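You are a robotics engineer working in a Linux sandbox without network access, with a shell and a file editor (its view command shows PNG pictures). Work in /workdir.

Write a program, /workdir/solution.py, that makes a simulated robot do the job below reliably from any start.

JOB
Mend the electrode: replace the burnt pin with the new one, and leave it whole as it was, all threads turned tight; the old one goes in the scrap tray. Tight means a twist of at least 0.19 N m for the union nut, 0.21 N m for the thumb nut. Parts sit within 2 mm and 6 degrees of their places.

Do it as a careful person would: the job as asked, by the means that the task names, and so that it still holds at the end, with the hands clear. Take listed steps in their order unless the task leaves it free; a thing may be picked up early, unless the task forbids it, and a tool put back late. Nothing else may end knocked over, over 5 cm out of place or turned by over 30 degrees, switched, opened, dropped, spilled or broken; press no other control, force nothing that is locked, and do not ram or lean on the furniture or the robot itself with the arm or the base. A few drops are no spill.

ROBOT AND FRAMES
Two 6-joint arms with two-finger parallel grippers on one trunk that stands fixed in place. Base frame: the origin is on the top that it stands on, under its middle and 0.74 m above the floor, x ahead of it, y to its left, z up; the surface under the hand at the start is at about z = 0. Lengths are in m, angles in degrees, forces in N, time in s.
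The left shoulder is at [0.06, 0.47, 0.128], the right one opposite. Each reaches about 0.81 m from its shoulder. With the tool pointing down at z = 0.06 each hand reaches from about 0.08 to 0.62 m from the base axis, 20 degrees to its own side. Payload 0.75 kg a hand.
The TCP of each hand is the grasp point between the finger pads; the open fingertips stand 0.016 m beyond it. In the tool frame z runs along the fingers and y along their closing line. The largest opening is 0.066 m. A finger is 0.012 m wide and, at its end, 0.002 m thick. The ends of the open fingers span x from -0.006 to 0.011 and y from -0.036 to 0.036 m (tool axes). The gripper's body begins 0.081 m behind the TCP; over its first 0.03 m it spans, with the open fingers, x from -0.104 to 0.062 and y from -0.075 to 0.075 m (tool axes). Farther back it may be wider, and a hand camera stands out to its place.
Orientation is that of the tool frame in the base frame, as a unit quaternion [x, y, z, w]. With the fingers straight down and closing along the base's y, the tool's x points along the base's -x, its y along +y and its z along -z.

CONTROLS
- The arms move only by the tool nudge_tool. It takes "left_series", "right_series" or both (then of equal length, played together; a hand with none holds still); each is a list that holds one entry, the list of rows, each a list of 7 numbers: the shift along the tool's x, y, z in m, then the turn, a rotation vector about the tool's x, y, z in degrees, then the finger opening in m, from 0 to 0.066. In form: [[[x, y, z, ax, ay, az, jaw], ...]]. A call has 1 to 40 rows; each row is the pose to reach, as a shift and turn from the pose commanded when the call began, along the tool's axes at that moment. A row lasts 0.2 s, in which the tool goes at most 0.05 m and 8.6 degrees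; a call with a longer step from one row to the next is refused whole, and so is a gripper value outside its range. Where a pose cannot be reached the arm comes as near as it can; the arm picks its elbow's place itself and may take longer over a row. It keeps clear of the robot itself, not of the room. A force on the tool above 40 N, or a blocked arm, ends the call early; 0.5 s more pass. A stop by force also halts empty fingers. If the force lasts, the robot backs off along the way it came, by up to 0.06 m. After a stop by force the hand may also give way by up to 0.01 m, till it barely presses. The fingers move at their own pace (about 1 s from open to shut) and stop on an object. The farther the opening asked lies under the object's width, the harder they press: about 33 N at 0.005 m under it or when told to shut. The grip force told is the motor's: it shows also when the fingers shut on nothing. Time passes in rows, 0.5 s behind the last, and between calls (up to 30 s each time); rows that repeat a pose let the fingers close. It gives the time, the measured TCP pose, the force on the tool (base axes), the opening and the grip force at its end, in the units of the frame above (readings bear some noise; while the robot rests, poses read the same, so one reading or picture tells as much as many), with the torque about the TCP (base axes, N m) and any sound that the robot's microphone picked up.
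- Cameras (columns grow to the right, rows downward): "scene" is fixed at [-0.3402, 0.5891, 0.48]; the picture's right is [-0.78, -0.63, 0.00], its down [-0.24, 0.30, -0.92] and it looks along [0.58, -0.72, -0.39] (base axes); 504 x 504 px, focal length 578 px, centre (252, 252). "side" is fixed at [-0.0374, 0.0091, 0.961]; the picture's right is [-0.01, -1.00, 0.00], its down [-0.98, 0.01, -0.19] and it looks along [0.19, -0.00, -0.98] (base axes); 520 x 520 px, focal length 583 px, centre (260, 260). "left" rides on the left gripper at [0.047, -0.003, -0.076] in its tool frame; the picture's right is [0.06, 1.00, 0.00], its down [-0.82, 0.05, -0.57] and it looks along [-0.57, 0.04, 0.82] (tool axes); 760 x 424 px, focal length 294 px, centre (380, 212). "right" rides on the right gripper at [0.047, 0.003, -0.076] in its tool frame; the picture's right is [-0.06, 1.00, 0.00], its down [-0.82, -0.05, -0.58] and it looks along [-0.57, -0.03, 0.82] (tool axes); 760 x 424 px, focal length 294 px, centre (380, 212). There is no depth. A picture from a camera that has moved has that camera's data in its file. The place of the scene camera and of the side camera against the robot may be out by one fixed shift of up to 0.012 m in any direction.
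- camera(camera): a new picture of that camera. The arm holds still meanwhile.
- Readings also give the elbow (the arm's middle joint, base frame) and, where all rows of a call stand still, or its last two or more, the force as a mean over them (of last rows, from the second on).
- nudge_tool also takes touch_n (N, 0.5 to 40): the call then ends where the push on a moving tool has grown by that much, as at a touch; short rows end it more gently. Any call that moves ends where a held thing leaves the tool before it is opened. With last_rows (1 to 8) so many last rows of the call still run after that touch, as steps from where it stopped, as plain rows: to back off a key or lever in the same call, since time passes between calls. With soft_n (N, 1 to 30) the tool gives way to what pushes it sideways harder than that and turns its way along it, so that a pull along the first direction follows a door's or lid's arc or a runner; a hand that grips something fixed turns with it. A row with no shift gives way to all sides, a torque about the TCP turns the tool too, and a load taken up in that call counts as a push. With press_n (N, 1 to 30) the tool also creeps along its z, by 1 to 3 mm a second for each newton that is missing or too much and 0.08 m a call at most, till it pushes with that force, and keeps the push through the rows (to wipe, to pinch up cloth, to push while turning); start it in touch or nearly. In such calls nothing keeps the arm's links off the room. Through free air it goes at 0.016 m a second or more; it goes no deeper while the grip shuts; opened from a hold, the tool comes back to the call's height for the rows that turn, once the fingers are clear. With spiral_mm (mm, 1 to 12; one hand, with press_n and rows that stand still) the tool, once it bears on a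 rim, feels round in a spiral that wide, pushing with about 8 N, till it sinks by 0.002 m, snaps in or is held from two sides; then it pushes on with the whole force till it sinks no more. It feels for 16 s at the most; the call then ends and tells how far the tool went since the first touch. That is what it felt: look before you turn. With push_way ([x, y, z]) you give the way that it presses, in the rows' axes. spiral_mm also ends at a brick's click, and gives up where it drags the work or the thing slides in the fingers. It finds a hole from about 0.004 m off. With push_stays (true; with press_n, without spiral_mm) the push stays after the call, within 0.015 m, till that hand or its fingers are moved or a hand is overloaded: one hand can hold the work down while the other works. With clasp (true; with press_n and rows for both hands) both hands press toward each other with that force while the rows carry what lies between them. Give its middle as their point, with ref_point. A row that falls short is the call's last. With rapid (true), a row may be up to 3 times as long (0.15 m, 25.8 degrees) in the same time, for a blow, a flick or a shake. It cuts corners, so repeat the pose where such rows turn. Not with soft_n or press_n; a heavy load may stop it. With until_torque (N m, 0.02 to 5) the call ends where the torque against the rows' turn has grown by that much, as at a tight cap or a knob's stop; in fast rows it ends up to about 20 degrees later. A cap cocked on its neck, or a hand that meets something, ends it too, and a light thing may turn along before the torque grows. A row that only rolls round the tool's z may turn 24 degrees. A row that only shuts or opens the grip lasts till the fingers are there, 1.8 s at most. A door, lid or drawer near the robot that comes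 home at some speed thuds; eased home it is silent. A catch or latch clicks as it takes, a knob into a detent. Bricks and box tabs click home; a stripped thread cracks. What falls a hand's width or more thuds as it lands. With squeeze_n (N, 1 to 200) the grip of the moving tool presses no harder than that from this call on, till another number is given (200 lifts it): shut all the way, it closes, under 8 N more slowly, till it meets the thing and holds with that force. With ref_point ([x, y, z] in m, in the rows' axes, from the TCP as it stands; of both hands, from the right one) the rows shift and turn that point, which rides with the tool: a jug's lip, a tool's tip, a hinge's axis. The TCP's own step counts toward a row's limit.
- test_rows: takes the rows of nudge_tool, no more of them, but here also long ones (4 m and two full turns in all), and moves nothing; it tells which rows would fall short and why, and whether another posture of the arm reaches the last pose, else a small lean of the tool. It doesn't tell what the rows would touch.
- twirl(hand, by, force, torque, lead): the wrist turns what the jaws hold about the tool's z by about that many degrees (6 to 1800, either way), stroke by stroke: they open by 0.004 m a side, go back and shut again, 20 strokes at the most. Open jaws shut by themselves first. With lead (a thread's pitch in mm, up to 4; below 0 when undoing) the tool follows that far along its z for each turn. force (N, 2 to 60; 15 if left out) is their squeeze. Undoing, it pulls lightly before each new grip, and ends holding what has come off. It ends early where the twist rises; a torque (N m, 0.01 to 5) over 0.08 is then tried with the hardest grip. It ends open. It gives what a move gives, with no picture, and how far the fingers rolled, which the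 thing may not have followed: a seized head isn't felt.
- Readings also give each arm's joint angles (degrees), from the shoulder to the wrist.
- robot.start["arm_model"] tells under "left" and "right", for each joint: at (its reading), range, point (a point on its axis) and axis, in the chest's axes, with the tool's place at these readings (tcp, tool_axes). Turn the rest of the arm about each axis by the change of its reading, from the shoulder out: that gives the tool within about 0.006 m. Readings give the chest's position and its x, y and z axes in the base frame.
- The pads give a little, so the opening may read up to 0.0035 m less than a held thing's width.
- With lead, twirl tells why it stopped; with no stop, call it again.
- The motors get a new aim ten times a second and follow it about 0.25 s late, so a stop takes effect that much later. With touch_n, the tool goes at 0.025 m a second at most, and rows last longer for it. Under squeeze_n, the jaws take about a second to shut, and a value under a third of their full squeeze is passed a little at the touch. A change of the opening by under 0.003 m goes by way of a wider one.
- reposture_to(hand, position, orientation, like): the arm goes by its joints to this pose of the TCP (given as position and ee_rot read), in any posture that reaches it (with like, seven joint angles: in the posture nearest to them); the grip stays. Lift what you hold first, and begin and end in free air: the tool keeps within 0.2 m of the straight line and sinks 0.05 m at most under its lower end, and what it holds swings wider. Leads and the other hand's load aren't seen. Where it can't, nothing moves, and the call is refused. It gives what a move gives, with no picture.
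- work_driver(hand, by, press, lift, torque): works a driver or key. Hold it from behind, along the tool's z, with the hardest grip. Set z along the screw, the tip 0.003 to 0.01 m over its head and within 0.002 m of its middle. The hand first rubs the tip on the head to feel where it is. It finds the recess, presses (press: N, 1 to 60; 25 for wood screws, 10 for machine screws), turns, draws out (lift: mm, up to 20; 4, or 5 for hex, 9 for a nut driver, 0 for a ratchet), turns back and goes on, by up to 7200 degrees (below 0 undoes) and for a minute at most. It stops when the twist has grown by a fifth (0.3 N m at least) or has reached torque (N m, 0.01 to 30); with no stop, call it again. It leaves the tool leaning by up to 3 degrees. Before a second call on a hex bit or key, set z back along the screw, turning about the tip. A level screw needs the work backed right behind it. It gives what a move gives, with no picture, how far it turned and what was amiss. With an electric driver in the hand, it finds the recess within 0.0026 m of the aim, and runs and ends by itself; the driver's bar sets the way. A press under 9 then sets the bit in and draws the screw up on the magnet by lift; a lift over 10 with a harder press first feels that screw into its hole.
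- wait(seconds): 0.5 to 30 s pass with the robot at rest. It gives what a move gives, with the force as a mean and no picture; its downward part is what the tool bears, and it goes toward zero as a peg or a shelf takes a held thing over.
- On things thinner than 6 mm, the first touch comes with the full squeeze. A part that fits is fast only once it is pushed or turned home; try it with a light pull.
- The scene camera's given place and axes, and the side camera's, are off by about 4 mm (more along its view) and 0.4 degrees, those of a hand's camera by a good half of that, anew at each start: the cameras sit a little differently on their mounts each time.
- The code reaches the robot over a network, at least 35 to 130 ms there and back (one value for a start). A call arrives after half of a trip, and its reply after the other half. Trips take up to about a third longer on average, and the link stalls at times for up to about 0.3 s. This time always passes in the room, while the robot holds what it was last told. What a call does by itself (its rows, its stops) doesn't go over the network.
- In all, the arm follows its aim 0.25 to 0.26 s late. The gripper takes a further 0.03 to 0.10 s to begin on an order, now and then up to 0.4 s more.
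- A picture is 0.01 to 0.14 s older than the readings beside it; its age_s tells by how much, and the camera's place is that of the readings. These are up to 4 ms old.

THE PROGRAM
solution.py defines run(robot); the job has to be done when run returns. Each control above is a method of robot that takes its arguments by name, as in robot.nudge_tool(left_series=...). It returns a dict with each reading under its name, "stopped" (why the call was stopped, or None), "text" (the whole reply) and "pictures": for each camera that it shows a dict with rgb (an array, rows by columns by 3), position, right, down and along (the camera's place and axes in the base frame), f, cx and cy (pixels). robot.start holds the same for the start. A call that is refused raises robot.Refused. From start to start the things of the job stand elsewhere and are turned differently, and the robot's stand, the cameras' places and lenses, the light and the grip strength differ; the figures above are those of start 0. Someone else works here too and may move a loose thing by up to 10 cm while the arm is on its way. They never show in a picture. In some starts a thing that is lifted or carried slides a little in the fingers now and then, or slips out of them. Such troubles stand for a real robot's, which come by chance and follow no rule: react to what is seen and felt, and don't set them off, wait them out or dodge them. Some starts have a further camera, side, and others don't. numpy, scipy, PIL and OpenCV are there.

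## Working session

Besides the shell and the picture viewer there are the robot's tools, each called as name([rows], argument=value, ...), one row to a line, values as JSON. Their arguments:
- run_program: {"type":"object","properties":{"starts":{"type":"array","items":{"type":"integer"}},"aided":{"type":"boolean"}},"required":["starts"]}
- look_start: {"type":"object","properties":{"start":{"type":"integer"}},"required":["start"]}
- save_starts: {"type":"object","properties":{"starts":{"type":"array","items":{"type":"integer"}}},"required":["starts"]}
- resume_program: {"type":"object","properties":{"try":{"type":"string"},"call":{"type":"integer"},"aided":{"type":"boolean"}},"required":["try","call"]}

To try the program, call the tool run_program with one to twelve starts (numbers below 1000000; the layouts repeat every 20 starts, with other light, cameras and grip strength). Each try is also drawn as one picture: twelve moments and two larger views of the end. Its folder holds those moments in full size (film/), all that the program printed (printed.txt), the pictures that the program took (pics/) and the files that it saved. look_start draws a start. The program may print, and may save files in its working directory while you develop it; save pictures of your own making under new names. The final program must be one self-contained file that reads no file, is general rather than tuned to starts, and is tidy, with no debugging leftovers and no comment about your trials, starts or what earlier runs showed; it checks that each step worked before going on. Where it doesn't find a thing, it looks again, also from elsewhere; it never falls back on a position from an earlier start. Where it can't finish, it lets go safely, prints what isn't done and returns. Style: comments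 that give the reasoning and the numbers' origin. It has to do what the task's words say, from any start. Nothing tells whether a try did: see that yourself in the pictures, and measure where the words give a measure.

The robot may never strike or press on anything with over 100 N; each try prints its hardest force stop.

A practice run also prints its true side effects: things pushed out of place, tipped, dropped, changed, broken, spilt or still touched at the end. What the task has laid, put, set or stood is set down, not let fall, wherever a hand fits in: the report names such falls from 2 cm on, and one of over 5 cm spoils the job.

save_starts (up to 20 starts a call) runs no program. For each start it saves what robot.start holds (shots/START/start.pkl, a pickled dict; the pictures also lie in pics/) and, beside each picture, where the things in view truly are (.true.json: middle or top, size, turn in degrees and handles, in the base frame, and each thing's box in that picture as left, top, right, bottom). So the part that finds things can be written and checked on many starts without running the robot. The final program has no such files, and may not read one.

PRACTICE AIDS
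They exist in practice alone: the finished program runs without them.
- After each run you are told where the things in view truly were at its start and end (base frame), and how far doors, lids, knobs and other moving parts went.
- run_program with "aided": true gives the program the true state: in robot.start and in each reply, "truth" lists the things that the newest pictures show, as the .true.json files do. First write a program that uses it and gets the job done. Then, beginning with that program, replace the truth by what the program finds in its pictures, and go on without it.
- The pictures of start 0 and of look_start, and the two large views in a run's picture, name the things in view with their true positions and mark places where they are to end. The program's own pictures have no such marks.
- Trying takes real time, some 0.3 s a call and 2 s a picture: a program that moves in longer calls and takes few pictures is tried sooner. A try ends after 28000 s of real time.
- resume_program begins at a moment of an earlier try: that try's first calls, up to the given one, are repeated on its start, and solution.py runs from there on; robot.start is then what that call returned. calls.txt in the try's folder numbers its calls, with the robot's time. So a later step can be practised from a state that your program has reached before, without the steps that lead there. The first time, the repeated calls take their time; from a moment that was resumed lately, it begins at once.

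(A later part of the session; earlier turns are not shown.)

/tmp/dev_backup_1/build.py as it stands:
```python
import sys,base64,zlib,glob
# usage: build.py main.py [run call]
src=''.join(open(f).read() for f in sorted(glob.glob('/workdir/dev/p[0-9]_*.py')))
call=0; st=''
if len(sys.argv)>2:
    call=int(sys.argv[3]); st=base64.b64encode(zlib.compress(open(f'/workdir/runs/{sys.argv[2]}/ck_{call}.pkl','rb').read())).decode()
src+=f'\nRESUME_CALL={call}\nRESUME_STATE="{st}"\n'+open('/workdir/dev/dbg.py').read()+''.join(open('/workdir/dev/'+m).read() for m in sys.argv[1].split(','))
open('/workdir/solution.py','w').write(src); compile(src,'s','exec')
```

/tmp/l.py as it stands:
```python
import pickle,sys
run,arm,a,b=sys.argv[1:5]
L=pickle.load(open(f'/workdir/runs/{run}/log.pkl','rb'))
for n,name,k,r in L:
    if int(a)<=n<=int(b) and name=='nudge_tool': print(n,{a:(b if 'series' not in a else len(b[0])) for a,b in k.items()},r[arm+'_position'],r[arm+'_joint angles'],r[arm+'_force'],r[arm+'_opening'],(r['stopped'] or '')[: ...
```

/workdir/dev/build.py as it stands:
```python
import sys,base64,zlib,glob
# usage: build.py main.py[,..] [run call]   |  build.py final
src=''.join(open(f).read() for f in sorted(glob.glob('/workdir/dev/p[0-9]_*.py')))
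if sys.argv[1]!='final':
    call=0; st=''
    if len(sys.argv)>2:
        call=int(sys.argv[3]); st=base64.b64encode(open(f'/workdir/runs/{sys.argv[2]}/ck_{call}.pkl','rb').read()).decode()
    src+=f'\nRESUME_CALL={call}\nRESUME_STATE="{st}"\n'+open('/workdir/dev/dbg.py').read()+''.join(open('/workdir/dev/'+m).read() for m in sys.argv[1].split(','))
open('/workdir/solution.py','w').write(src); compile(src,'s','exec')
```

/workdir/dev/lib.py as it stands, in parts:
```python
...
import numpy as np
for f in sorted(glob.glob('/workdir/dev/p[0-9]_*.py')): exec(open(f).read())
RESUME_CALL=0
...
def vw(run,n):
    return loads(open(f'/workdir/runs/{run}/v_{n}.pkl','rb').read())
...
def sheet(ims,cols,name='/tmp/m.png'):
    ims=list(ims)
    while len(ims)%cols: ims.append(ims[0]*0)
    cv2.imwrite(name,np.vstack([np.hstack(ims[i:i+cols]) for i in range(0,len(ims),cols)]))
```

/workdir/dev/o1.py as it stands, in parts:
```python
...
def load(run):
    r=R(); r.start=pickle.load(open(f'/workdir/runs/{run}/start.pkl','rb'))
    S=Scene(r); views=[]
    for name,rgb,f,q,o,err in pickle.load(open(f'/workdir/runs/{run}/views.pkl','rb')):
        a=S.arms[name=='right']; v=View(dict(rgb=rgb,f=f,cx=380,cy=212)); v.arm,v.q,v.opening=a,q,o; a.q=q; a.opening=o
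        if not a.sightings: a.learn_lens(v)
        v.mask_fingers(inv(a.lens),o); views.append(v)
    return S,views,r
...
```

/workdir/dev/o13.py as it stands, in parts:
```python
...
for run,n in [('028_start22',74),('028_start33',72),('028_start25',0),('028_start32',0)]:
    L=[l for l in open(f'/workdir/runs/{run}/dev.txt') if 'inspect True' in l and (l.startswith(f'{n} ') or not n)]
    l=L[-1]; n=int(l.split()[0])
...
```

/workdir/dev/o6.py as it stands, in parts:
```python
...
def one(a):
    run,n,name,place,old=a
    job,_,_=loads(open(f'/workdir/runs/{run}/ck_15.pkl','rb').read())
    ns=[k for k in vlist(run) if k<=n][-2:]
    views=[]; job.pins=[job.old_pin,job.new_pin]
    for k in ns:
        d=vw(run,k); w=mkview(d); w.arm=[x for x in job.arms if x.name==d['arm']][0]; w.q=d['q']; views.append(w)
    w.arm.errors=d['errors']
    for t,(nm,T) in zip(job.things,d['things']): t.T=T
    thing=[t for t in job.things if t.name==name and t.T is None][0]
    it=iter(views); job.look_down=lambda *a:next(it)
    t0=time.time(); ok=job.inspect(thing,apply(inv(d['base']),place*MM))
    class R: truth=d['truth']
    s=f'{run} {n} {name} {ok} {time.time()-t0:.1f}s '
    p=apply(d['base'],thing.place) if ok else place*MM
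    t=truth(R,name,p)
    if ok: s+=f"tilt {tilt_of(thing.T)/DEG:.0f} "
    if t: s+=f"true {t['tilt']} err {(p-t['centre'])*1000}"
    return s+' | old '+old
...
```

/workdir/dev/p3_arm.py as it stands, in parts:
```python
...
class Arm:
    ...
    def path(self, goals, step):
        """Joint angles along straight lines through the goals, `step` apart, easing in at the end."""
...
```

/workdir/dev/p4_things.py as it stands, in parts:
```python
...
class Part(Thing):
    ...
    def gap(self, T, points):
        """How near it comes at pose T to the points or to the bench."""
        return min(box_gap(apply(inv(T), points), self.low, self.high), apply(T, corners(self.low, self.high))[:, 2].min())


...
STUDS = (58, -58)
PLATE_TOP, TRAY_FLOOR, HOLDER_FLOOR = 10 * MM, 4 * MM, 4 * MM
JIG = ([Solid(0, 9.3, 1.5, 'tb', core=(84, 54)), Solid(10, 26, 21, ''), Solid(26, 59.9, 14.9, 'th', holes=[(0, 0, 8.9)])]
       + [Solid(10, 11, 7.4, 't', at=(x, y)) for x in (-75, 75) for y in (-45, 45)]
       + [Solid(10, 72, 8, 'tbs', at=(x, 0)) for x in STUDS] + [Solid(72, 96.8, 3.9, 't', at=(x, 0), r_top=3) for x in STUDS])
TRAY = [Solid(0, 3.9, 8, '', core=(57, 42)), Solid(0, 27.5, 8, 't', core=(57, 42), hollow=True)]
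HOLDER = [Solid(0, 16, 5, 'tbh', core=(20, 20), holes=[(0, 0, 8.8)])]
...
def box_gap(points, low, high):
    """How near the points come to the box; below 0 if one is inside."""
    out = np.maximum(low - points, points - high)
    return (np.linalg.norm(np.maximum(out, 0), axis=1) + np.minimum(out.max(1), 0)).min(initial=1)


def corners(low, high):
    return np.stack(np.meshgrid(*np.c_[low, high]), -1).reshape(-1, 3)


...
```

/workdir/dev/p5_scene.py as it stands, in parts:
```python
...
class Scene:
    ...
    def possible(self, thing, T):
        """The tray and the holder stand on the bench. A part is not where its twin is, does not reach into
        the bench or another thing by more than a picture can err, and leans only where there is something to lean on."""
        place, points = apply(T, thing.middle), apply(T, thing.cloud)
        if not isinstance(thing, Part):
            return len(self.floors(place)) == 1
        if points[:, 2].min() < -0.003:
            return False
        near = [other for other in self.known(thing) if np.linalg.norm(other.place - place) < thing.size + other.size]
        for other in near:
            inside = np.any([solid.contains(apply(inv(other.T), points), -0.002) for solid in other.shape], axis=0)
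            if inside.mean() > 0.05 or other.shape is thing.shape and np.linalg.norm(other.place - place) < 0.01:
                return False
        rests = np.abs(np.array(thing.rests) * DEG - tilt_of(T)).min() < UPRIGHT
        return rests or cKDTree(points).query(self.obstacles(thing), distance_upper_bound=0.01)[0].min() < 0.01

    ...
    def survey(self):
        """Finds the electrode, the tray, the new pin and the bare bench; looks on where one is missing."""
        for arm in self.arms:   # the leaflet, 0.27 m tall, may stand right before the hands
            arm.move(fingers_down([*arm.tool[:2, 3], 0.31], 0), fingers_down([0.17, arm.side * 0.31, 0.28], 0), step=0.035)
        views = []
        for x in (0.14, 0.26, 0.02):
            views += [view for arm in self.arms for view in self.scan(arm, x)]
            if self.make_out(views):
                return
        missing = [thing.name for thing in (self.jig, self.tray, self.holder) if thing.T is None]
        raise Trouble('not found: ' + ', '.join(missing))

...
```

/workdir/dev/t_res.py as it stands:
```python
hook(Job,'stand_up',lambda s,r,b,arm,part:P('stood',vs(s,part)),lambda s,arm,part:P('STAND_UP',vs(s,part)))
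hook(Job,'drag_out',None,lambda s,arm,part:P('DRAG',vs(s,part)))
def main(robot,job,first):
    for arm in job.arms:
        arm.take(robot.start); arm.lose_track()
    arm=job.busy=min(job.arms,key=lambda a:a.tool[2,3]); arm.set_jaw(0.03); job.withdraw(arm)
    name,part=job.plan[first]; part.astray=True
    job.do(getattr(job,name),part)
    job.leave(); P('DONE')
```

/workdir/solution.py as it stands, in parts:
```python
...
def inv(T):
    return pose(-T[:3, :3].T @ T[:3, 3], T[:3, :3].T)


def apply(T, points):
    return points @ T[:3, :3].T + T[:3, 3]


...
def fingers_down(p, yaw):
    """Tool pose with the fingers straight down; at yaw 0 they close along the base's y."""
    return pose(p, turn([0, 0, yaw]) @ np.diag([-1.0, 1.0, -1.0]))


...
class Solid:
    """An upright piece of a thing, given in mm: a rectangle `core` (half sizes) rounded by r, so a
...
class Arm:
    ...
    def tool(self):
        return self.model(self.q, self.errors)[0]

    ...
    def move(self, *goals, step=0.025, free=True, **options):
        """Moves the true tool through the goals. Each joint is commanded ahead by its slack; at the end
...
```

resume_program(try="036_start43", call=62, aided=true)

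```text
start 43: the program ran to its end; ended at 369 s after 77 calls; force stops 0; side effects: none; picture: runs/037_start43/film.png
truly, at the start (base frame, m): new pin middle [0.21, -0.19, 0.037], turned -90.0 degrees; copper electrode face middle [0.15, 0.0, 0.074], turned -90.0 degrees; spatter guard middle [0.15, 0.0, 0.077], turned -90.0 degrees; union nut middle [0.15, 0.0, 0.061], turned -90.0 degrees; thumb nut middle [0.15, 0.058, 0.091], turned -90.0 degrees; thumb nut middle [0.15, -0.058, 0.091], turned -90.0 degrees; burnt pin middle [0.15, 0.0, 0.073], turned -90.0 degrees; scrap tray top [0.21, 0.26, 0.004], turned -87.0 degrees; leaflet middle [0.424, -0.037, 0.133], turned -103.0 degrees; scrap tray middle [0.21, 0.26, 0.014], turned -87.0 degrees
truly, at the end (base frame, m): new pin middle [0.21, -0.19, 0.037], turned -90.0 degrees; copper electrode face middle [0.15, 0.0, 0.074], turned -90.0 degrees; spatter guard middle [0.15, 0.0, 0.077], turned -90.0 degrees; union nut middle [0.15, 0.0, 0.061], turned -90.0 degrees; thumb nut middle [0.082, 0.212, 0.009], turned -94.0 degrees; thumb nut middle [0.15, -0.058, 0.091], turned -90.0 degrees; burnt pin middle [0.15, 0.0, 0.073], turned -90.0 degrees; scrap tray top [0.21, 0.26, 0.004], turned -87.0 degrees; scrap tray middle [0.21, 0.26, 0.014], turned -87.0 degrees; leaflet middle [0.424, -0.037, 0.133], turned -103.0 degrees
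0 retries; 3 searches; 138 364s measure True 0.80 143 thumb nut at [ 81.5 211.2  10.1] tilt 0.5 err [-0 | 139 369s DONE | real 267 cpu 47
```

```bash
cd /workdir; grep -E "STAND|stood|closed|lower|hold|STOPPED|again" runs/037_start43/dev.txt | cut -c1-190; python3 dev/build.py hooks.py,t_res.py 036_start52 266 && echo built
```

```text
82 223s STAND_UP thumb nut at [131.8 181.5  11. ] tilt 178.8 err [-0.2 -0.5  2. ] true tilt 180 yaw -150.0
85 STOPPED stopped in row 3 (left hand): the force on the tool changed by as much as was asked; the c
86 242s closed left thumb nut 26.9 yaw -60 lean 45 belly [ 4.6  0.  12.5]
89 258s hold 0.25 218 belly [ 3.5  0.1 13.4] shift [-1.1  0.1  0.8] turn [ 0.1  0.9 -0.1] thumb nut at [ 79.9 206.5  32.3] tilt 94.0 err [ 0.9 -1.5  0.3] true tilt 94 yaw -123.0
92 264s lower 0.0007070140837214939 entry miss [1. 0.] end miss [ 0.2  0.6 -0.7] F [1.3, -0.4, 3.1]
94 268s stood thumb nut at [ 80.  207.   15.1] tilt 95.2 err [-5.  -7.   1.1] true tilt 90 yaw -122.0
102 285s STAND_UP thumb nut at [ 84.5 213.3  15.2] tilt 90.0 err [-0.5 -0.7  1.2] true tilt 90 yaw -122.0
108 301s closed left thumb nut 26.9 yaw -30 lean 45 belly [ 3.3 -0.  11.9]
111 312s hold 0.08 164 belly [ 3.4 -0.  12. ] shift [ 0.  -0.   0.1] turn [0.1 0.2 0.1] thumb nut at [ 81.4 211.4  25.1] tilt 3.5 err [ 0.4 -1.6  1.1] true tilt 4 yaw -94.0
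114 318s lower 0.0005710137737012233 entry miss [ 0.4 -0.3] end miss [ 0.4  0.7 -0.6] F [-1.7, 4.4, 3.8]
116 322s stood thumb nut at [ 83.  209.9  10.1] tilt 3.9 err [ 0.  -1.1  1.1] true tilt 0 yaw -94.0
129 350s closed left thumb nut 26.9 yaw 0 lean 0 belly [3.9 0.  5.8]
132 354s hold 0.34 141 belly [3.6 0.  6.5] shift [-0.3  0.   0.7] turn [ 0.  -0.8  0. ] thumb nut at [ 83.7 211.2  23.3] tilt 1.0 err [ 0.7 -0.8  1.3] true tilt 0 yaw -94.0
133 STOPPED stopped in row 7 (left hand): the force on the tool changed by as much as was asked; the c
134 STOPPED stopped in row 3 (left hand): the force on the tool changed by as much as was asked; the c
134 358s lower 0.0008036985021112643 entry miss [ 0.1 -0.5] end miss [ 1.8 -0.4 -0.8] F [-0.3, 1.1, -0.3]
built
```

resume_program(try="036_start52", call=266, aided=true)

```text
start 52: the program ran to its end; ended at 926 s after 79 calls; force stops 0; side effects: none; picture: runs/038_start52/film.png
truly, at the start (base frame, m): new pin middle [0.04, 0.19, 0.037], turned 90.0 degrees; copper electrode face middle [0.1, 0.0, 0.074], turned 90.0 degrees; spatter guard middle [0.1, 0.0, 0.077], turned 90.0 degrees; union nut middle [0.1, 0.0, 0.061], turned 90.0 degrees; thumb nut middle [0.1, -0.058, 0.091], turned 90.0 degrees; thumb nut middle [0.1, 0.058, 0.091], turned 90.0 degrees; burnt pin middle [0.1, 0.0, 0.073], turned 90.0 degrees; scrap tray top [0.04, -0.26, 0.004], turned 93.0 degrees; scrap tray middle [0.04, -0.26, 0.014], turned 93.0 degrees
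truly, at the end (base frame, m): new pin middle [0.04, 0.19, 0.037], turned 90.0 degrees; insulating sleeve middle [0.197, 0.122, 0.012], turned 89.0 degrees; copper electrode face middle [0.149, 0.129, 0.014], turned 90.0 degrees; spatter guard middle [0.22, 0.012, 0.005], turned 90.0 degrees; union nut middle [0.009, 0.118, 0.009], turned -51.0 degrees; thumb nut middle [0.164, -0.139, 0.009], turned 9.0 degrees; thumb nut middle [0.097, 0.147, 0.009], turned 140.0 degrees; burnt pin middle [0.041, -0.263, 0.037], turned 30.0 degrees; scrap tray top [0.04, -0.26, 0.004], turned 93.0 degrees; scrap tray middle [0.04, -0.26, 0.014], turned 93.0 degrees
0 retries; 3 searches; 344 922s measure True 0.93 126 burnt pin at [  40.9 -263.2   37.5] tilt 0.5 err  | 345 926s DONE | real 318 cpu 69
```

```bash
cd /workdir; python3 dev/build.py hooks.py,t_res.py 036_start43 397 && echo built
```

```text
built
```

resume_program(try="036_start43", call=397, aided=true)

```text
start 43: the program ran to its end; ended at 1348 s after 43 calls; force stops 1, the hardest at 51 N; side effects: none; picture: runs/039_start43/film.png
truly, at the start (base frame, m): new pin middle [0.21, -0.19, 0.037], turned -90.0 degrees; copper electrode face middle [0.15, 0.0, 0.074], turned -90.0 degrees; spatter guard middle [0.15, 0.0, 0.077], turned -90.0 degrees; union nut middle [0.15, 0.0, 0.061], turned -90.0 degrees; thumb nut middle [0.15, 0.058, 0.091], turned -90.0 degrees; thumb nut middle [0.15, -0.058, 0.091], turned -90.0 degrees; burnt pin middle [0.15, 0.0, 0.073], turned -90.0 degrees; scrap tray top [0.21, 0.26, 0.004], turned -87.0 degrees; leaflet middle [0.424, -0.037, 0.133], turned -103.0 degrees; scrap tray middle [0.21, 0.26, 0.014], turned -87.0 degrees
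truly, at the end (base frame, m): new pin middle [0.21, -0.19, 0.037], turned -90.0 degrees; copper electrode face middle [0.15, -0.001, 0.074], turned -91.0 degrees; spatter guard middle [0.072, -0.138, 0.005], turned 0.0 degrees; union nut middle [0.304, -0.384, 0.009], turned -28.0 degrees; thumb nut middle [0.337, 0.342, 0.009], turned -53.0 degrees; thumb nut middle [0.051, -0.208, 0.009], turned 40.0 degrees; burnt pin middle [0.15, 0.0, 0.073], turned -90.0 degrees; scrap tray top [0.21, 0.26, 0.004], turned -87.0 degrees; scrap tray middle [0.21, 0.26, 0.014], turned -87.0 degrees; leaflet middle [0.424, -0.037, 0.133], turned -103.0 degrees
0 retries; 2 searches; 439 1343s measure True 0.73 282 union nut at [ 304.7 -386.1   10.6] tilt 0.3 err | 440 1348s DONE | real 159 cpu 48
```

```bash
cd /workdir; grep -vE " sight " runs/039_start43/dev.txt | cut -c1-190; python3 /tmp/l.py 039_start43 right 404 420 | cut -c1-200;  python3 /tmp/l.py 039_start43 left 404 412 | cut -c1-200
```

```text
399 1218s SEARCH union nut at [150.  -0.  61.] tilt 0.0 err [ -1.    2.  -21.1] true tilt 25 yaw 59.0
404 1232s inspect True [150.  -0.  61.] union nut at [150.7  -1.9  82.1] tilt 25.3 err [-0.3  0.1  0.1] true tilt 25 yaw 59.0
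407 1272s measure True 0.76 221 union nut at [150.9  -1.9  81.6] tilt 25.1 err [-0.1  0.1 -0.4] true tilt 25 yaw 59.0 moved [ 0.1 -0.1 -0.5]
407 1272s STAND_UP union nut at [150.9  -1.9  81.6] tilt 25.1 err [-0.1  0.1 -0.4] true tilt 25 yaw 59.0
410 1282s closed right union nut 41.4 yaw 89 lean 22 belly [ 3.5 -0.  12.3]
413 1293s hold 0.34 326 belly [ 2.9 -0.1 12. ] shift [-0.6 -0.1 -0.3] turn [ 0.4 -0.5  0. ] union nut at [ 301.  -383.3   23.4] tilt 0.9 err [ 1.  -2.3  2.4] true tilt 1 yaw -29.0
415 STOPPED stopped in row 4 (right hand): the force on the tool changed by as much as was asked; the 
416 STOPPED stopped in row 3 (right hand): the force on the tool changed by as much as was asked; the 
416 1298s lower 0.0016104524416661117 entry miss [ 0.5 -1.9] end miss [ 1.  -1.2 -1.6] F [-4.1, -0.9, -0.5]
418 1302s stood union nut at [ 302.3 -385.9   10.6] tilt 0.3 err [ 1.3 -1.9  1.6] true tilt 0 yaw -29.0
418 1302s SEARCH union nut at [ 302.3 -385.9   10.6] tilt 0.3 err [ 1.3 -1.9  1.6] true tilt 0 yaw -29.0
424 1313s inspect True [ 302.2 -386.2    8.9] union nut at [ 302.3 -385.6   10.5] tilt 0.4 err [ 1.3 -1.6  1.5] true tilt 0 yaw -29.0
426 1321s measure True 0.75 276 union nut at [ 302.5 -385.9   10.7] tilt 0.5 err [ 1.5 -1.9  1.7] true tilt 0 yaw -29.0 moved [ 0.2 -0.3  0.2]
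428 1325s measure True 0.69 412 union nut at [ 302.3 -385.9   11.2] tilt 0.4 err [ 1.3 -1.9  2.2] true tilt 0 yaw -29.0 moved [-0.2 -0.   0.5]
429 1327s closed right union nut 41.4 yaw 0 lean 0 belly [ 3.2 -0.   9.7]
432 1331s hold 0.37 337 belly [ 3.4 -0.   9.7] shift [ 0.2 -0.   0. ] turn [ 0.1 -0.3 -0. ] union nut at [ 304.4 -386.7   25. ] tilt 0.3 err [ 0.4 -1.7  2. ] true tilt 0 yaw -28.0
434 STOPPED stopped in row 6 (right hand): the force on the tool changed by as much as was asked; the 
435 STOPPED stopped in row 2 (right hand): the force on the tool changed by as much as was asked; the 
435 1337s lower 0.001923525201756069 entry miss [1.6 0.1] end miss [-1.4 -1.3 -1.9] F [-3.5, -1.7, -1.4]
439 1343s measure True 0.73 282 union nut at [ 304.7 -386.1   10.6] tilt 0.3 err [ 0.7 -2.1  1.6] true tilt 0 yaw -28.0 moved [-0.  -0.2 -0.3]
440 1348s DONE
real 159 cpu 48
405 {'left_series': 22} [0.1696, -0.3132, 0.2468] [56.8, -32.5, 0.0, 116.1, -1.7, 95.2, 59.8] [1.0, -0.8, 0.4] 0.0301 
406 {'right_series': 20} [0.1492, 0.006, 0.1493] [80.4, 25.3, 0.0, 69.4, -2.4, 84.4, -6.6] [-0.4, -2.4, -1.9] 0.066 
408 {'right_series': 9} [0.149, -0.0, 0.1276] [78.5, 11.9, 0.0, 96.9, 2.4, 49.5, -10.5] [2.1, 11.0, -0.3] 0.055 
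409 {'right_series': 10, 'touch_n': 25} [0.1487, -0.0005, 0.0924] [78.5, 14.0, 0.0, 101.1, 2.9, 42.6, -11.0] [1.5, 4.2, 0.5] 0.055 
410 {'right_series': 2} [0.1487, -0.0006, 0.0924] [78.5, 14.0, 0.0, 101.1, 2.9, 42.6, -11.0] [0.4, 4.8, -0.4] 0.0414 
411 {'right_series': 9} [0.1487, -0.0016, 0.1104] [78.5, 12.6, 0.0, 99.3, 2.6, 46.1, -10.4] [0.5, 3.2, -0.5] 0.0414 
412 {'right_series': 36} [0.3045, -0.3827, 0.0331] [19.3, -3.1, 0.0, 134.5, 0.6, 51.2, 20.6] [2.2, 0.9, -4.6] 0.0414 
414 {'right_series': 6} [0.3062, -0.3844, 0.0302] [19.0, -2.5, 0.0, 134.5, 0.3, 50.5, 20.9] [0.4, 1.2, -2.1] 0.0414 
415 {'right_series': 8, 'touch_n': 15} [0.3058, -0.3848, 0.0205] [19.0, -1.2, 0.0, 135.4, 0.2, 48.1, 20.3] [1.5, 0.3, -1.5] 0.0414 stopped in row 4 (ri
416 {'right_series': 4, 'touch_n': 15} [0.3056, -0.3849, 0.0204] [19.2, -1.1, 0.0, 135.3, -0.2, 48.3, 20.9] [-4.1, -0.9, -0.5] 0.0414 stopped in row 3 (ri
417 {'right_series': 2} [0.3058, -0.3846, 0.0204] [19.1, -1.1, 0.0, 135.3, 0.1, 48.2, 20.6] [2.4, 1.9, 0.4] 0.0554 
418 {'right_series': 13} [0.3059, -0.3857, 0.0908] [19.2, -10.3, 0.0, 128.9, -0.4, 63.8, 21.6] [-0.7, -0.9, -1.6] 0.0554 
419 {'right_series': 9} [0.3035, -0.3875, 0.1631] [20.6, -17.9, 0.0, 121.2, -2.4, 76.5, 23.5] [3.7, 0.7, 1.3] 0.066 
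405 {'left_series': 22} [0.183, 0.3091, 0.2494] [50.3, -29.5, 0.0, 113.7, 2.4, 96.0, 50.7] [-1.6, 1.6, -2.3] 0.0656 
406 {'right_series': 20} [0.1831, 0.3091, 0.2496] [50.3, -29.5, 0.0, 113.6, 2.4, 96.0, 50.7] [-1.1, 1.2, -1.5] 0.0656 
408 {'right_series': 9} [0.1832, 0.3091, 0.2497] [50.3, -29.5, 0.0, 113.6, 2.4, 96.0, 50.7] [-0.1, 0.8, -0.2] 0.0656 
409 {'right_series': 10, 'touch_n': 25} [0.1832, 0.3091, 0.2497] [50.3, -29.5, 0.0, 113.6, 2.4, 96.0, 50.7] [-1.8, 0.5, -0.7] 0.0656 
410 {'right_series': 2} [0.1832, 0.3091, 0.2497] [50.3, -29.5, 0.0, 113.6, 2.4, 96.0, 50.7] [-0.9, 0.5, -0.3] 0.0656 
411 {'right_series': 9} [0.1832, 0.3091, 0.2497] [50.3, -29.5, 0.0, 113.6, 2.4, 96.0, 50.7] [-0.7, 0.6, -0.5] 0.0656 
412 {'right_series': 36} [0.1833, 0.3091, 0.2497] [50.2, -29.4, 0.0, 113.5, 2.4, 96.0, 50.7] [-0.3, 0.9, -0.3] 0.0656 
```

```bash
cd /workdir; grep -E "measure True.*spatter" runs/036_start52/dev.txt runs/036_start55/dev.txt | cut -c1-170; python3 - <<'E'
import sys; sys.path.insert(0,'/workdir/dev')
from lib import *
import re
ims=[]
for run in ('036_start52','036_start55'):
    L=[(int(l.split()[0]),int(re.search(r'true tilt (\d+)',l)[1])) for l in open(f'/workdir/runs/{run}/dev.txt') if 'measure True' in l and 'spatter' in l and 'true tilt' in l]
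    up=[n for n,t in L if t<5][-1]; dn=[n for n,t in L if t>175][-1]
    for n in (up,dn):
        im=vw(run,n)['rgb'][...,::-1].copy(); cv2.putText(im,f'{run} {n}',(3,14),0,.5,(0,255,255)); ims.append(im)
sheet(ims,2)
E
```

```text
runs/036_start52/dev.txt:119 351s measure True 0.82 260 spatter guard at [100.2  -0.2  77.2] tilt 0.4 err [ 0.2 -0.2  0.2] true tilt 0 yaw 90.0 moved [ 0.2 -0.1  0.4]
runs/036_start52/dev.txt:135 392s measure True 0.74 286 spatter guard at [219.8  -1.3   5.7] tilt 0.7 err [ 2.8 -1.3  0.7] true tilt 180 yaw 92.0 moved [ 1.  -0.5  0.3]
runs/036_start52/dev.txt:140 401s measure True 0.81 415 spatter guard at [219.9  -1.5   5.3] tilt 0.4 err [ 2.9 -1.5  0.3] true tilt 180 yaw 92.0 moved [ 0.1 -0.2 -0.4]
runs/036_start52/dev.txt:152 422s measure True 0.75 283 spatter guard at [221.8  11.    5.8] tilt 0.4 err [ 1.8 -1.   0.8] true tilt 180 yaw 90.0 moved [-0.8 -0.1 -0.6]
runs/036_start52/dev.txt:473 1223s measure True 0.75 279 spatter guard at [220.7  11.8   5. ] tilt 0.6 err [ 0.7 -0.2  0. ] true tilt 180 yaw 90.0 moved [-1.1  0.8 -0.8]
runs/036_start52/dev.txt:477 1231s measure True 0.81 417 spatter guard at [221.4  11.5   4.7] tilt 0.5 err [ 1.4 -0.5 -0.3] true tilt 180 yaw 90.0 moved [ 0.7 -0.3 -0.3]
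runs/036_start52/dev.txt:491 1269s measure True 0.78 215 spatter guard at [191.3   2.3   4.8] tilt 0.8 err [ 0.3 -0.7 -0.2] true tilt 180 yaw 90.0 moved [ 0.  -0.3 -0.2]
runs/036_start52/dev.txt:510 1322s measure True 0.75 292 spatter guard at [211.3  10.4   4.8] tilt 0.7 err [ 1.3 -0.6 -0.2] true tilt 180 yaw 90.0 moved [ 0.7 -0.3 -0.1]
runs/036_start52/dev.txt:514 1330s measure True 0.81 419 spatter guard at [211.2  10.4   4.9] tilt 0.4 err [ 1.2 -0.6 -0.1] true tilt 180 yaw 90.0 moved [-0.  -0.   0.1]
runs/036_start55/dev.txt:257 669s measure True 0.84 264 spatter guard at [150.1   0.   77.4] tilt 0.3 err [0.1 0.  0.4] true tilt 0 yaw -90.0 moved [0.1 0.  0.6]
runs/036_start55/dev.txt:274 715s measure True 0.81 284 spatter guard at [  47.5 -155.7    5.9] tilt 0.3 err [-1.5  1.3  0.9] true tilt 180 yaw -1.0 moved [ 0.  -0.   0.4
runs/036_start55/dev.txt:278 721s measure True 0.79 409 spatter guard at [  47.8 -155.5    6. ] tilt 0.4 err [-1.2  1.5  1. ] true tilt 180 yaw -1.0 moved [0.3 0.2 0.1]
runs/036_start55/dev.txt:291 753s measure True 0.80 288 spatter guard at [  45.9 -158.7    5.9] tilt 0.3 err [-1.1  1.3  0.9] true tilt 180 yaw -180.0 moved [ 1.1 -0.7 -0
runs/036_start55/dev.txt:737 1937s measure True 0.81 282 spatter guard at [  45.8 -149.1    5.4] tilt 0.3 err [-0.2  0.9  0.4] true tilt 180 yaw -179.0 moved [-0.1  9.6 -
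runs/036_start55/dev.txt:742 1946s measure True 0.80 411 spatter guard at [  45.6 -149.3    5.9] tilt 0.3 err [-0.4  0.7  0.9] true tilt 180 yaw -179.0 moved [-0.2 -0.2  
runs/036_start55/dev.txt:756 1979s measure True 0.78 310 spatter guard at [ 54.5 -88.   14.3] tilt 8.0 err [-0.5  1.  -1.7] true tilt 172 yaw -150.0 moved [-0.2  0.3 -0.1
runs/036_start55/dev.txt:776 2064s measure True 0.81 286 spatter guard at [  34.1 -137.7    5.5] tilt 0.6 err [0.1 0.3 0.5] true tilt 180 yaw 0.0 moved [0.2 0.1 0.5]
runs/036_start55/dev.txt:779 2069s measure True 0.80 410 spatter guard at [  34.1 -137.9    5.7] tilt 0.3 err [0.1 0.1 0.7] true tilt 180 yaw 0.0 moved [ 0.  -0.3  0.3]
```

View /tmp/m.png

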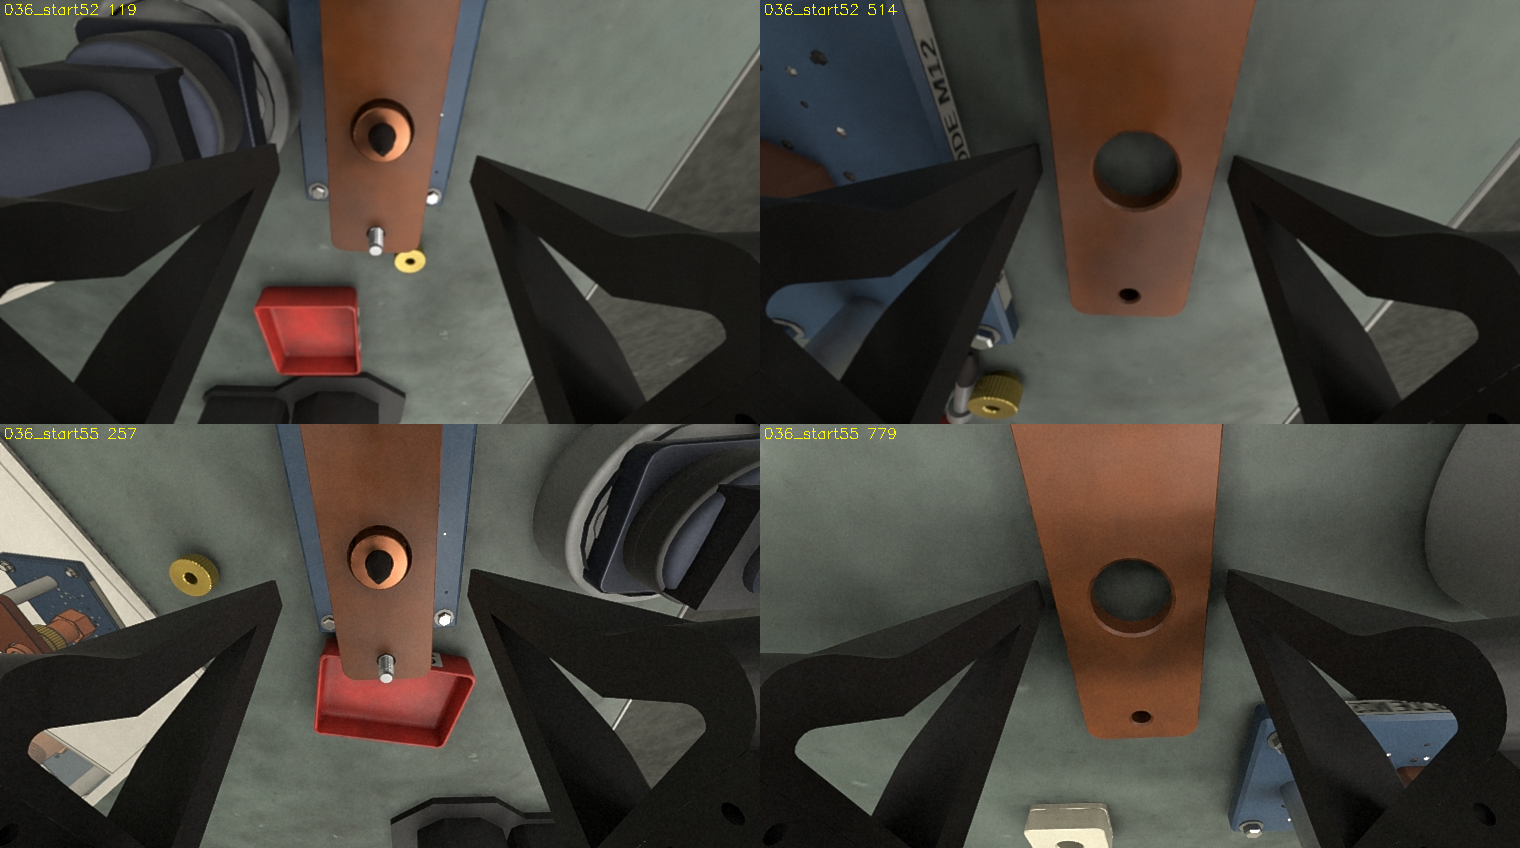

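```bash
cd /workdir; python3 - <<'E'
p='/workdir/dev/p1_geom.py'; s=open(p).read()
assert s.startswith('import copy')
s='''"""Mends the electrode: takes it apart from the top down, puts the burnt pin in the scrap tray and the new one
in its place, and builds it up again with all three nuts tight.

The parts fit with about 1 mm of play, and the arms read several millimetres and degrees wrong. So everything is
measured with the hand cameras against the jig: known shapes are fitted to the pictures' edges, and each arm
learns its errors from them. A part is looked at before it is gripped, in the fingers, and after it is let go.
One that has been moved or has fallen is searched for, stood up, and taken again.
"""
'''+s
open(p,'w').write(s)
E
python3 dev/build.py final; python3 -m pyflakes solution.py 2>&1 | head; awk 'length>120{print FILENAME": "FNR": "length}' solution.py; grep -nE "print\(|open\(|truth|start [0-9]|trial|debug" solution.py; wc -l solution.py
python3 - <<'E'
import ast,re
src=open('/workdir/solution.py').read(); t=ast.parse(src)
names=[n.name for n in ast.walk(t) if isinstance(n,(ast.FunctionDef,ast.ClassDef))]
for n in t.body:
    if isinstance(n,ast.Assign):
        for x in ast.walk(n.targets[0]):
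            if isinstance(x,ast.Name): names.append(x.id)
names+= [n.attr for n in ast.walk(t) if isinstance(n,ast.Attribute) and isinstance(n.ctx,ast.Store)]
print([n for n in set(names) if len(re.findall(r'\b'+n+r'\b',src))<2])
E
```

```text
python3.13: No module named pyflakes
solution.py: 769: 123
solution.py: 776: 121
solution.py: 778: 126
solution.py: 1073: 121
solution.py: 1234: 123
1765:                print(f'{trouble}; trying again')
1796:        print('The electrode is mended, and the burnt pin is in the scrap tray.')
1799:        print(f'Stopped: {trouble}. Not done: {left or "the whole job"}.')
1803:        print(f'The hand could not be taken away: {trouble}.')
1803 solution.py
[]
```

```bash
cd /workdir; python3 - <<'E'
def sub(p,old,new):
    s=open(p).read(); assert s.count(old)==1,old; open(p,'w').write(s.replace(old,new))
T='/workdir/dev/p4_things.py'; S='/workdir/dev/p5_scene.py'
sub(T,'''        return min(box_gap(apply(inv(T), points), self.low, self.high), apply(T, corners(self.low, self.high))[:, 2].min())
''','''        lowest = apply(T, corners(self.low, self.high))[:, 2].min()
        return min(box_gap(apply(inv(T), points), self.low, self.high), lowest)
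''')
sub(T,'''JIG = ([Solid(0, 9.3, 1.5, 'tb', core=(84, 54)), Solid(10, 26, 21, ''), Solid(26, 59.9, 14.9, 'th', holes=[(0, 0, 8.9)])]
       + [Solid(10, 11, 7.4, 't', at=(x, y)) for x in (-75, 75) for y in (-45, 45)]
       + [Solid(10, 72, 8, 'tbs', at=(x, 0)) for x in STUDS] + [Solid(72, 96.8, 3.9, 't', at=(x, 0), r_top=3) for x in STUDS])
''','''JIG = [Solid(0, 9.3, 1.5, 'tb', core=(84, 54)),                                            # plate
       Solid(10, 26, 21, ''), Solid(26, 59.9, 14.9, 'th', holes=[(0, 0, 8.9)]),            # the electrode's body
       *(Solid(10, 11, 7.4, 't', at=(x, y)) for x in (-75, 75) for y in (-45, 45)),        # washers
       *(Solid(10, 72, 8, 'tbs', at=(x, 0)) for x in STUDS),                               # posts
       *(Solid(72, 96.8, 3.9, 't', at=(x, 0), r_top=3) for x in STUDS)]                    # their threads
''')
sub(S,'''        """The tray and the holder stand on the bench. A part is not where its twin is, does not reach into
        the bench or another thing by more than a picture can err, and leans only where there is something to lean on."""''',
'''        """The tray and the holder stand on the bench. A part is not where its twin is, does not reach into
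        the bench or another thing by more than a picture can err, and leans only where there is something
        to lean on."""''')
sub(S,'''            arm.move(fingers_down([*arm.tool[:2, 3], 0.31], 0), fingers_down([0.17, arm.side * 0.31, 0.28], 0), step=0.035)
''','''            arm.move(fingers_down([*arm.tool[:2, 3], 0.31], 0), fingers_down([0.17, arm.side * 0.31, 0.28], 0),
                     step=0.035)
''')
E
python3 dev/build.py final; awk 'length>120{print FILENAME": "FNR": "length}' solution.py; cp solution.py dev/final_v2.txt; python3 -c "
import runpy; m=runpy.run_path('solution.py'); print(len(m['JIG']), 'ok')"
```

```text
11 ok
```

run_program(starts=[200,201,202,203,204,205])

```text
start 200: the program ran to its end; ended at 1151 s after 438 calls; force stops 0; side effects: none; picture: runs/040_start200/film.png
truly, at the start (base frame, m): new pin middle [0.21, -0.19, 0.037], turned -90.0 degrees; copper electrode face middle [0.15, 0.0, 0.074], turned -90.0 degrees; spatter guard middle [0.15, 0.0, 0.077], turned -90.0 degrees; union nut middle [0.15, 0.0, 0.061], turned -90.0 degrees; thumb nut middle [0.15, 0.058, 0.091], turned -90.0 degrees; thumb nut middle [0.15, -0.058, 0.091], turned -90.0 degrees; burnt pin middle [0.15, 0.0, 0.073], turned -90.0 degrees; scrap tray top [0.21, 0.26, 0.004], turned -87.0 degrees; leaflet middle [0.455, 0.018, 0.133], turned -79.0 degrees; scrap tray middle [0.21, 0.26, 0.014], turned -87.0 degrees
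truly, at the end (base frame, m): new pin middle [0.15, 0.0, 0.073], turned -89.0 degrees; copper electrode face middle [0.15, 0.0, 0.074], turned -90.0 degrees; spatter guard middle [0.15, 0.0, 0.077], turned -90.0 degrees; union nut middle [0.15, 0.0, 0.061], turned 76.0 degrees; thumb nut middle [0.15, 0.058, 0.091], turned -2.0 degrees; thumb nut middle [0.15, -0.058, 0.091], turned 174.0 degrees; burnt pin middle [0.209, 0.262, 0.037], turned -84.0 degrees; scrap tray top [0.21, 0.26, 0.004], turned -87.0 degrees; scrap tray middle [0.21, 0.26, 0.014], turned -87.0 degrees; leaflet middle [0.455, 0.018, 0.133], turned -79.0 degrees
The electrode is mended, and the burnt pin is in the scrap tray.

start 201: the program ran to its end; ended at 1127 s after 458 calls; force stops 0; side effects: none; picture: runs/040_start201/film.png
truly, at the start (base frame, m): new pin middle [0.04, 0.19, 0.037], turned 90.0 degrees; copper electrode face middle [0.1, 0.0, 0.074], turned 90.0 degrees; spatter guard middle [0.1, 0.0, 0.077], turned 90.0 degrees; union nut middle [0.1, 0.0, 0.061], turned 90.0 degrees; thumb nut middle [0.1, -0.058, 0.091], turned 90.0 degrees; thumb nut middle [0.1, 0.058, 0.091], turned 90.0 degrees; burnt pin middle [0.1, 0.0, 0.073], turned 90.0 degrees; scrap tray top [0.04, -0.26, 0.004], turned 93.0 degrees; scrap tray middle [0.04, -0.26, 0.014], turned 93.0 degrees
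truly, at the end (base frame, m): new pin middle [0.1, 0.0, 0.073], turned 90.0 degrees; copper electrode face middle [0.1, 0.0, 0.074], turned 84.0 degrees; spatter guard middle [0.1, 0.0, 0.077], turned 90.0 degrees; union nut middle [0.1, 0.0, 0.061], turned -172.0 degrees; thumb nut middle [0.1, -0.058, 0.091], turned -9.0 degrees; thumb nut middle [0.1, 0.058, 0.091], turned 3.0 degrees; burnt pin middle [0.039, -0.262, 0.037], turned 88.0 degrees; scrap tray top [0.04, -0.26, 0.004], turned 93.0 degrees; scrap tray middle [0.04, -0.26, 0.014], turned 93.0 degrees
The electrode is mended, and the burnt pin is in the scrap tray.

start 202: the program ran to its end; ended at 1079 s after 433 calls; force stops 0; side effects: none; picture: runs/040_start202/film.png
truly, at the start (base frame, m): new pin middle [0.21, -0.19, 0.037], turned -90.0 degrees; copper electrode face middle [0.15, 0.0, 0.074], turned -90.0 degrees; spatter guard middle [0.15, 0.0, 0.077], turned -90.0 degrees; union nut middle [0.15, 0.0, 0.061], turned -90.0 degrees; thumb nut middle [0.15, 0.058, 0.091], turned -90.0 degrees; thumb nut middle [0.15, -0.058, 0.091], turned -90.0 degrees; burnt pin middle [0.15, 0.0, 0.073], turned -90.0 degrees; scrap tray top [0.21, 0.26, 0.004], turned -87.0 degrees; leaflet middle [0.452, 0.028, 0.133], turned -92.0 degrees; scrap tray middle [0.21, 0.26, 0.014], turned -87.0 degrees
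truly, at the end (base frame, m): new pin middle [0.15, 0.0, 0.073], turned -91.0 degrees; copper electrode face middle [0.15, 0.0, 0.074], turned -90.0 degrees; spatter guard middle [0.15, 0.0, 0.077], turned -90.0 degrees; union nut middle [0.15, 0.0, 0.061], turned 99.0 degrees; thumb nut middle [0.15, 0.058, 0.091], turned -26.0 degrees; thumb nut middle [0.15, -0.058, 0.091], turned 120.0 degrees; burnt pin middle [0.209, 0.261, 0.037], turned -85.0 degrees; scrap tray top [0.21, 0.26, 0.004], turned -87.0 degrees; scrap tray middle [0.21, 0.26, 0.014], turned -87.0 degrees; leaflet middle [0.452, 0.028, 0.133], turned -92.0 degrees
The electrode is mended, and the burnt pin is in the scrap tray.

start 203: the program ran to its end; ended at 1141 s after 455 calls; force stops 0; side effects: none; picture: runs/040_start203/film.png
truly, at the start (base frame, m): new pin middle [0.21, -0.19, 0.037], turned -90.0 degrees; copper electrode face middle [0.15, 0.0, 0.074], turned -90.0 degrees; spatter guard middle [0.15, 0.0, 0.077], turned -90.0 degrees; union nut middle [0.15, 0.0, 0.061], turned -90.0 degrees; thumb nut middle [0.15, 0.058, 0.091], turned -90.0 degrees; thumb nut middle [0.15, -0.058, 0.091], turned -90.0 degrees; burnt pin middle [0.15, 0.0, 0.073], turned -90.0 degrees; scrap tray top [0.21, 0.26, 0.004], turned -87.0 degrees; leaflet middle [0.424, -0.037, 0.133], turned -103.0 degrees; scrap tray middle [0.21, 0.26, 0.014], turned -87.0 degrees
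truly, at the end (base frame, m): new pin middle [0.15, 0.0, 0.073], turned -89.0 degrees; copper electrode face middle [0.15, 0.0, 0.074], turned -88.0 degrees; spatter guard middle [0.15, 0.0, 0.077], turned 90.0 degrees; union nut middle [0.15, 0.0, 0.061], turned 11.0 degrees; thumb nut middle [0.15, 0.058, 0.091], turned 173.0 degrees; thumb nut middle [0.15, -0.058, 0.091], turned -144.0 degrees; burnt pin middle [0.207, 0.261, 0.037], turned -91.0 degrees; scrap tray top [0.21, 0.26, 0.004], turned -87.0 degrees; scrap tray middle [0.21, 0.26, 0.014], turned -87.0 degrees; leaflet middle [0.424, -0.037, 0.133], turned -103.0 degrees
The electrode is mended, and the burnt pin is in the scrap tray.

start 204: the program ran to its end; ended at 1064 s after 460 calls; force stops 0; side effects: none; picture: runs/040_start204/film.png
truly, at the start (base frame, m): new pin middle [0.21, -0.19, 0.037], turned -90.0 degrees; copper electrode face middle [0.15, 0.0, 0.074], turned -90.0 degrees; spatter guard middle [0.15, 0.0, 0.077], turned -90.0 degrees; union nut middle [0.15, 0.0, 0.061], turned -90.0 degrees; thumb nut middle [0.15, 0.058, 0.091], turned -90.0 degrees; thumb nut middle [0.15, -0.058, 0.091], turned -90.0 degrees; burnt pin middle [0.15, 0.0, 0.073], turned -90.0 degrees; scrap tray top [0.21, 0.26, 0.004], turned -87.0 degrees; leaflet middle [0.396, -0.038, 0.133], turned -91.0 degrees; scrap tray middle [0.21, 0.26, 0.014], turned -87.0 degrees
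truly, at the end (base frame, m): new pin middle [0.15, 0.0, 0.073], turned -91.0 degrees; copper electrode face middle [0.15, 0.0, 0.074], turned -90.0 degrees; spatter guard middle [0.15, 0.0, 0.077], turned -90.0 degrees; union nut middle [0.15, 0.0, 0.061], turned 68.0 degrees; thumb nut middle [0.15, 0.058, 0.091], turned 170.0 degrees; thumb nut middle [0.15, -0.058, 0.091], turned 170.0 degrees; burnt pin middle [0.209, 0.258, 0.037], turned -109.0 degrees; scrap tray top [0.21, 0.26, 0.004], turned -87.0 degrees; scrap tray middle [0.21, 0.26, 0.014], turned -87.0 degrees; leaflet middle [0.396, -0.038, 0.133], turned -91.0 degrees
The electrode is mended, and the burnt pin is in the scrap tray.

start 205: the program ran to its end; ended at 1079 s after 449 calls; force stops 0; side effects: none; picture: runs/040_start205/film.png
truly, at the start (base frame, m): new pin middle [0.09, 0.19, 0.037], turned 90.0 degrees; copper electrode face middle [0.15, 0.0, 0.074], turned 90.0 degrees; spatter guard middle [0.15, 0.0, 0.077], turned 90.0 degrees; union nut middle [0.15, 0.0, 0.061], turned 90.0 degrees; thumb nut middle [0.15, -0.058, 0.091], turned 90.0 degrees; thumb nut middle [0.15, 0.058, 0.091], turned 90.0 degrees; burnt pin middle [0.15, 0.0, 0.073], turned 90.0 degrees; scrap tray top [0.09, -0.26, 0.004], turned 93.0 degrees; scrap tray middle [0.09, -0.26, 0.014], turned 93.0 degrees
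truly, at the end (base frame, m): new pin middle [0.15, 0.0, 0.073], turned 90.0 degrees; copper electrode face middle [0.15, 0.0, 0.074], turned 90.0 degrees; spatter guard middle [0.15, 0.0, 0.077], turned 90.0 degrees; union nut middle [0.15, 0.0, 0.061], turned -118.0 degrees; thumb nut middle [0.15, -0.058, 0.091], turned -39.0 degrees; thumb nut middle [0.15, 0.058, 0.091], turned -5.0 degrees; burnt pin middle [0.088, -0.261, 0.037], turned 92.0 degrees; scrap tray top [0.09, -0.26, 0.004], turned 93.0 degrees; scrap tray middle [0.09, -0.26, 0.014], turned 93.0 degrees
The electrode is mended, and the burnt pin is in the scrap tray.
```

```bash
cd /workdir; cat runs/040_start203/printed.txt; ls runs/040_start203/ runs/040_start203/pics | head -20; python3 - <<'E'
import json,glob,numpy as np
for f in sorted(glob.glob('/workdir/runs/040_start203/pics/*.json')):
    if 'true' in f: continue
    d=json.load(open(f)); 
    if 'position' in d: print(f.split('/')[-1][:-5],np.round(np.array(d['position'])*1000).astype(int),round(np.degrees(np.arctan2(-d['right'][0],d['right'][1]))),end=' | ')
E
```

```text
The electrode is mended, and the burnt pin is in the scrap tray.
runs/040_start203/:
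calls.txt
film
film.png
pics
printed.txt
solution.py

runs/040_start203/pics:
000_left.json
000_left.png
000_right.json
000_right.png
000_scene.json
000_scene.png
000_side.json
000_side.png
005_left.json
005_left.png
008_left.json
000_left [213 124 370] 3 | 000_right [ 285 -118  330] -3 | 000_scene [-579 -692  607] -133 | 000_side [-52  49 943] -175 | 005_left [138 389 346] -86 | 008_left [138 285 345] -86 | 010_left [139 185 346] -86 | 014_right [ 138 -387  345] 87 | 017_right [ 139 -286  344] 87 | 019_right [ 138 -185  346] 87 | 022_right [122 -35 251] 53 | 025_right [129  48 229] -67 | 027_right [101  10 211] -7 | 030_right [ 167 -184  169] -6 | 034_left [126  41 252] -57 | 037_left [132 -40 235] 64 | 039_left [106  -1 216] 4 | 042_left [109  56 217] 4 | 082_left [161 123 110] 155 | 090_left [162 123 137] 154 | 095_right [106 -49 217] -7 | 129_right [212 -77 110] -95 | 137_right [214 -74 138] -96 | 141_right [144 -38 206] 86 | 148_right [ 133 -139  109] 177 | 156_right [  46 -133  135] -3 | 158_right [104   9 185] -6 | 182_right [104  10 216] -6 | 185_right [226 -38 108] 54 | 192_left [237 -41 135] 64 | 196_right [104  10 194] -6 | 204_right [104  10 220] -7 | 207_right [ 245 -105  113] 84 | 215_right [ 245 -106  144] 84 | 217_right [105  10 194] -7 | 226_right [104   9 226] -7 | 228_right [ 103 -195  118] -5 | 236_right [ 104 -191  145] -6 | 239_left [206 308 205] -86 | 241_left [108  -2 212] 4 | 252_left [165 260 160] 5 | 258_left [206 311 208] -86 | 260_left [166 257 174] 4 | 264_right [ 166 -183  169] -6 | 267_right [ 165 -182  126] -6 | 271_right [104   8 192] -6 | 282_right [105   9 206] -7 | 285_right [ 102 -191  148] -5 | 287_right [ 102 -192  102] -6 | 291_right [103   8 221] -7 | 299_right [103   8 194] -6 | 302_right [ 246 -105  144] 84 | 305_right [ 244 -105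   99] 84 | 309_right [104  10 214] -7 | 317_right [104  10 200] -7 | 321_left [238 -40 136] 64 | 326_left [238 -41  93] 64 | 330_left [108  -1 209] 4 | 366_left [108  -2 194] 4 | 369_right [  48 -131  132] -4 | 374_right [  47 -135   89] -3 | 379_right [144 -40 206] 86 | 387_right [144 -40 206] 85 | 390_right [211 -75 140] -96 | 394_right [213 -74  93] -96 | 398_right [108 -51 203] -7 | 448_right [105 -48 218] -7 | 452_left [161 122 135] 154 | 456_left [162 122  93] 155 | 462_left [108  57 203] 4 | 504_left [109  57 223] 4 | 506_left [207 310 210] -85 | 508_left [165 257 173] 5 | 
```

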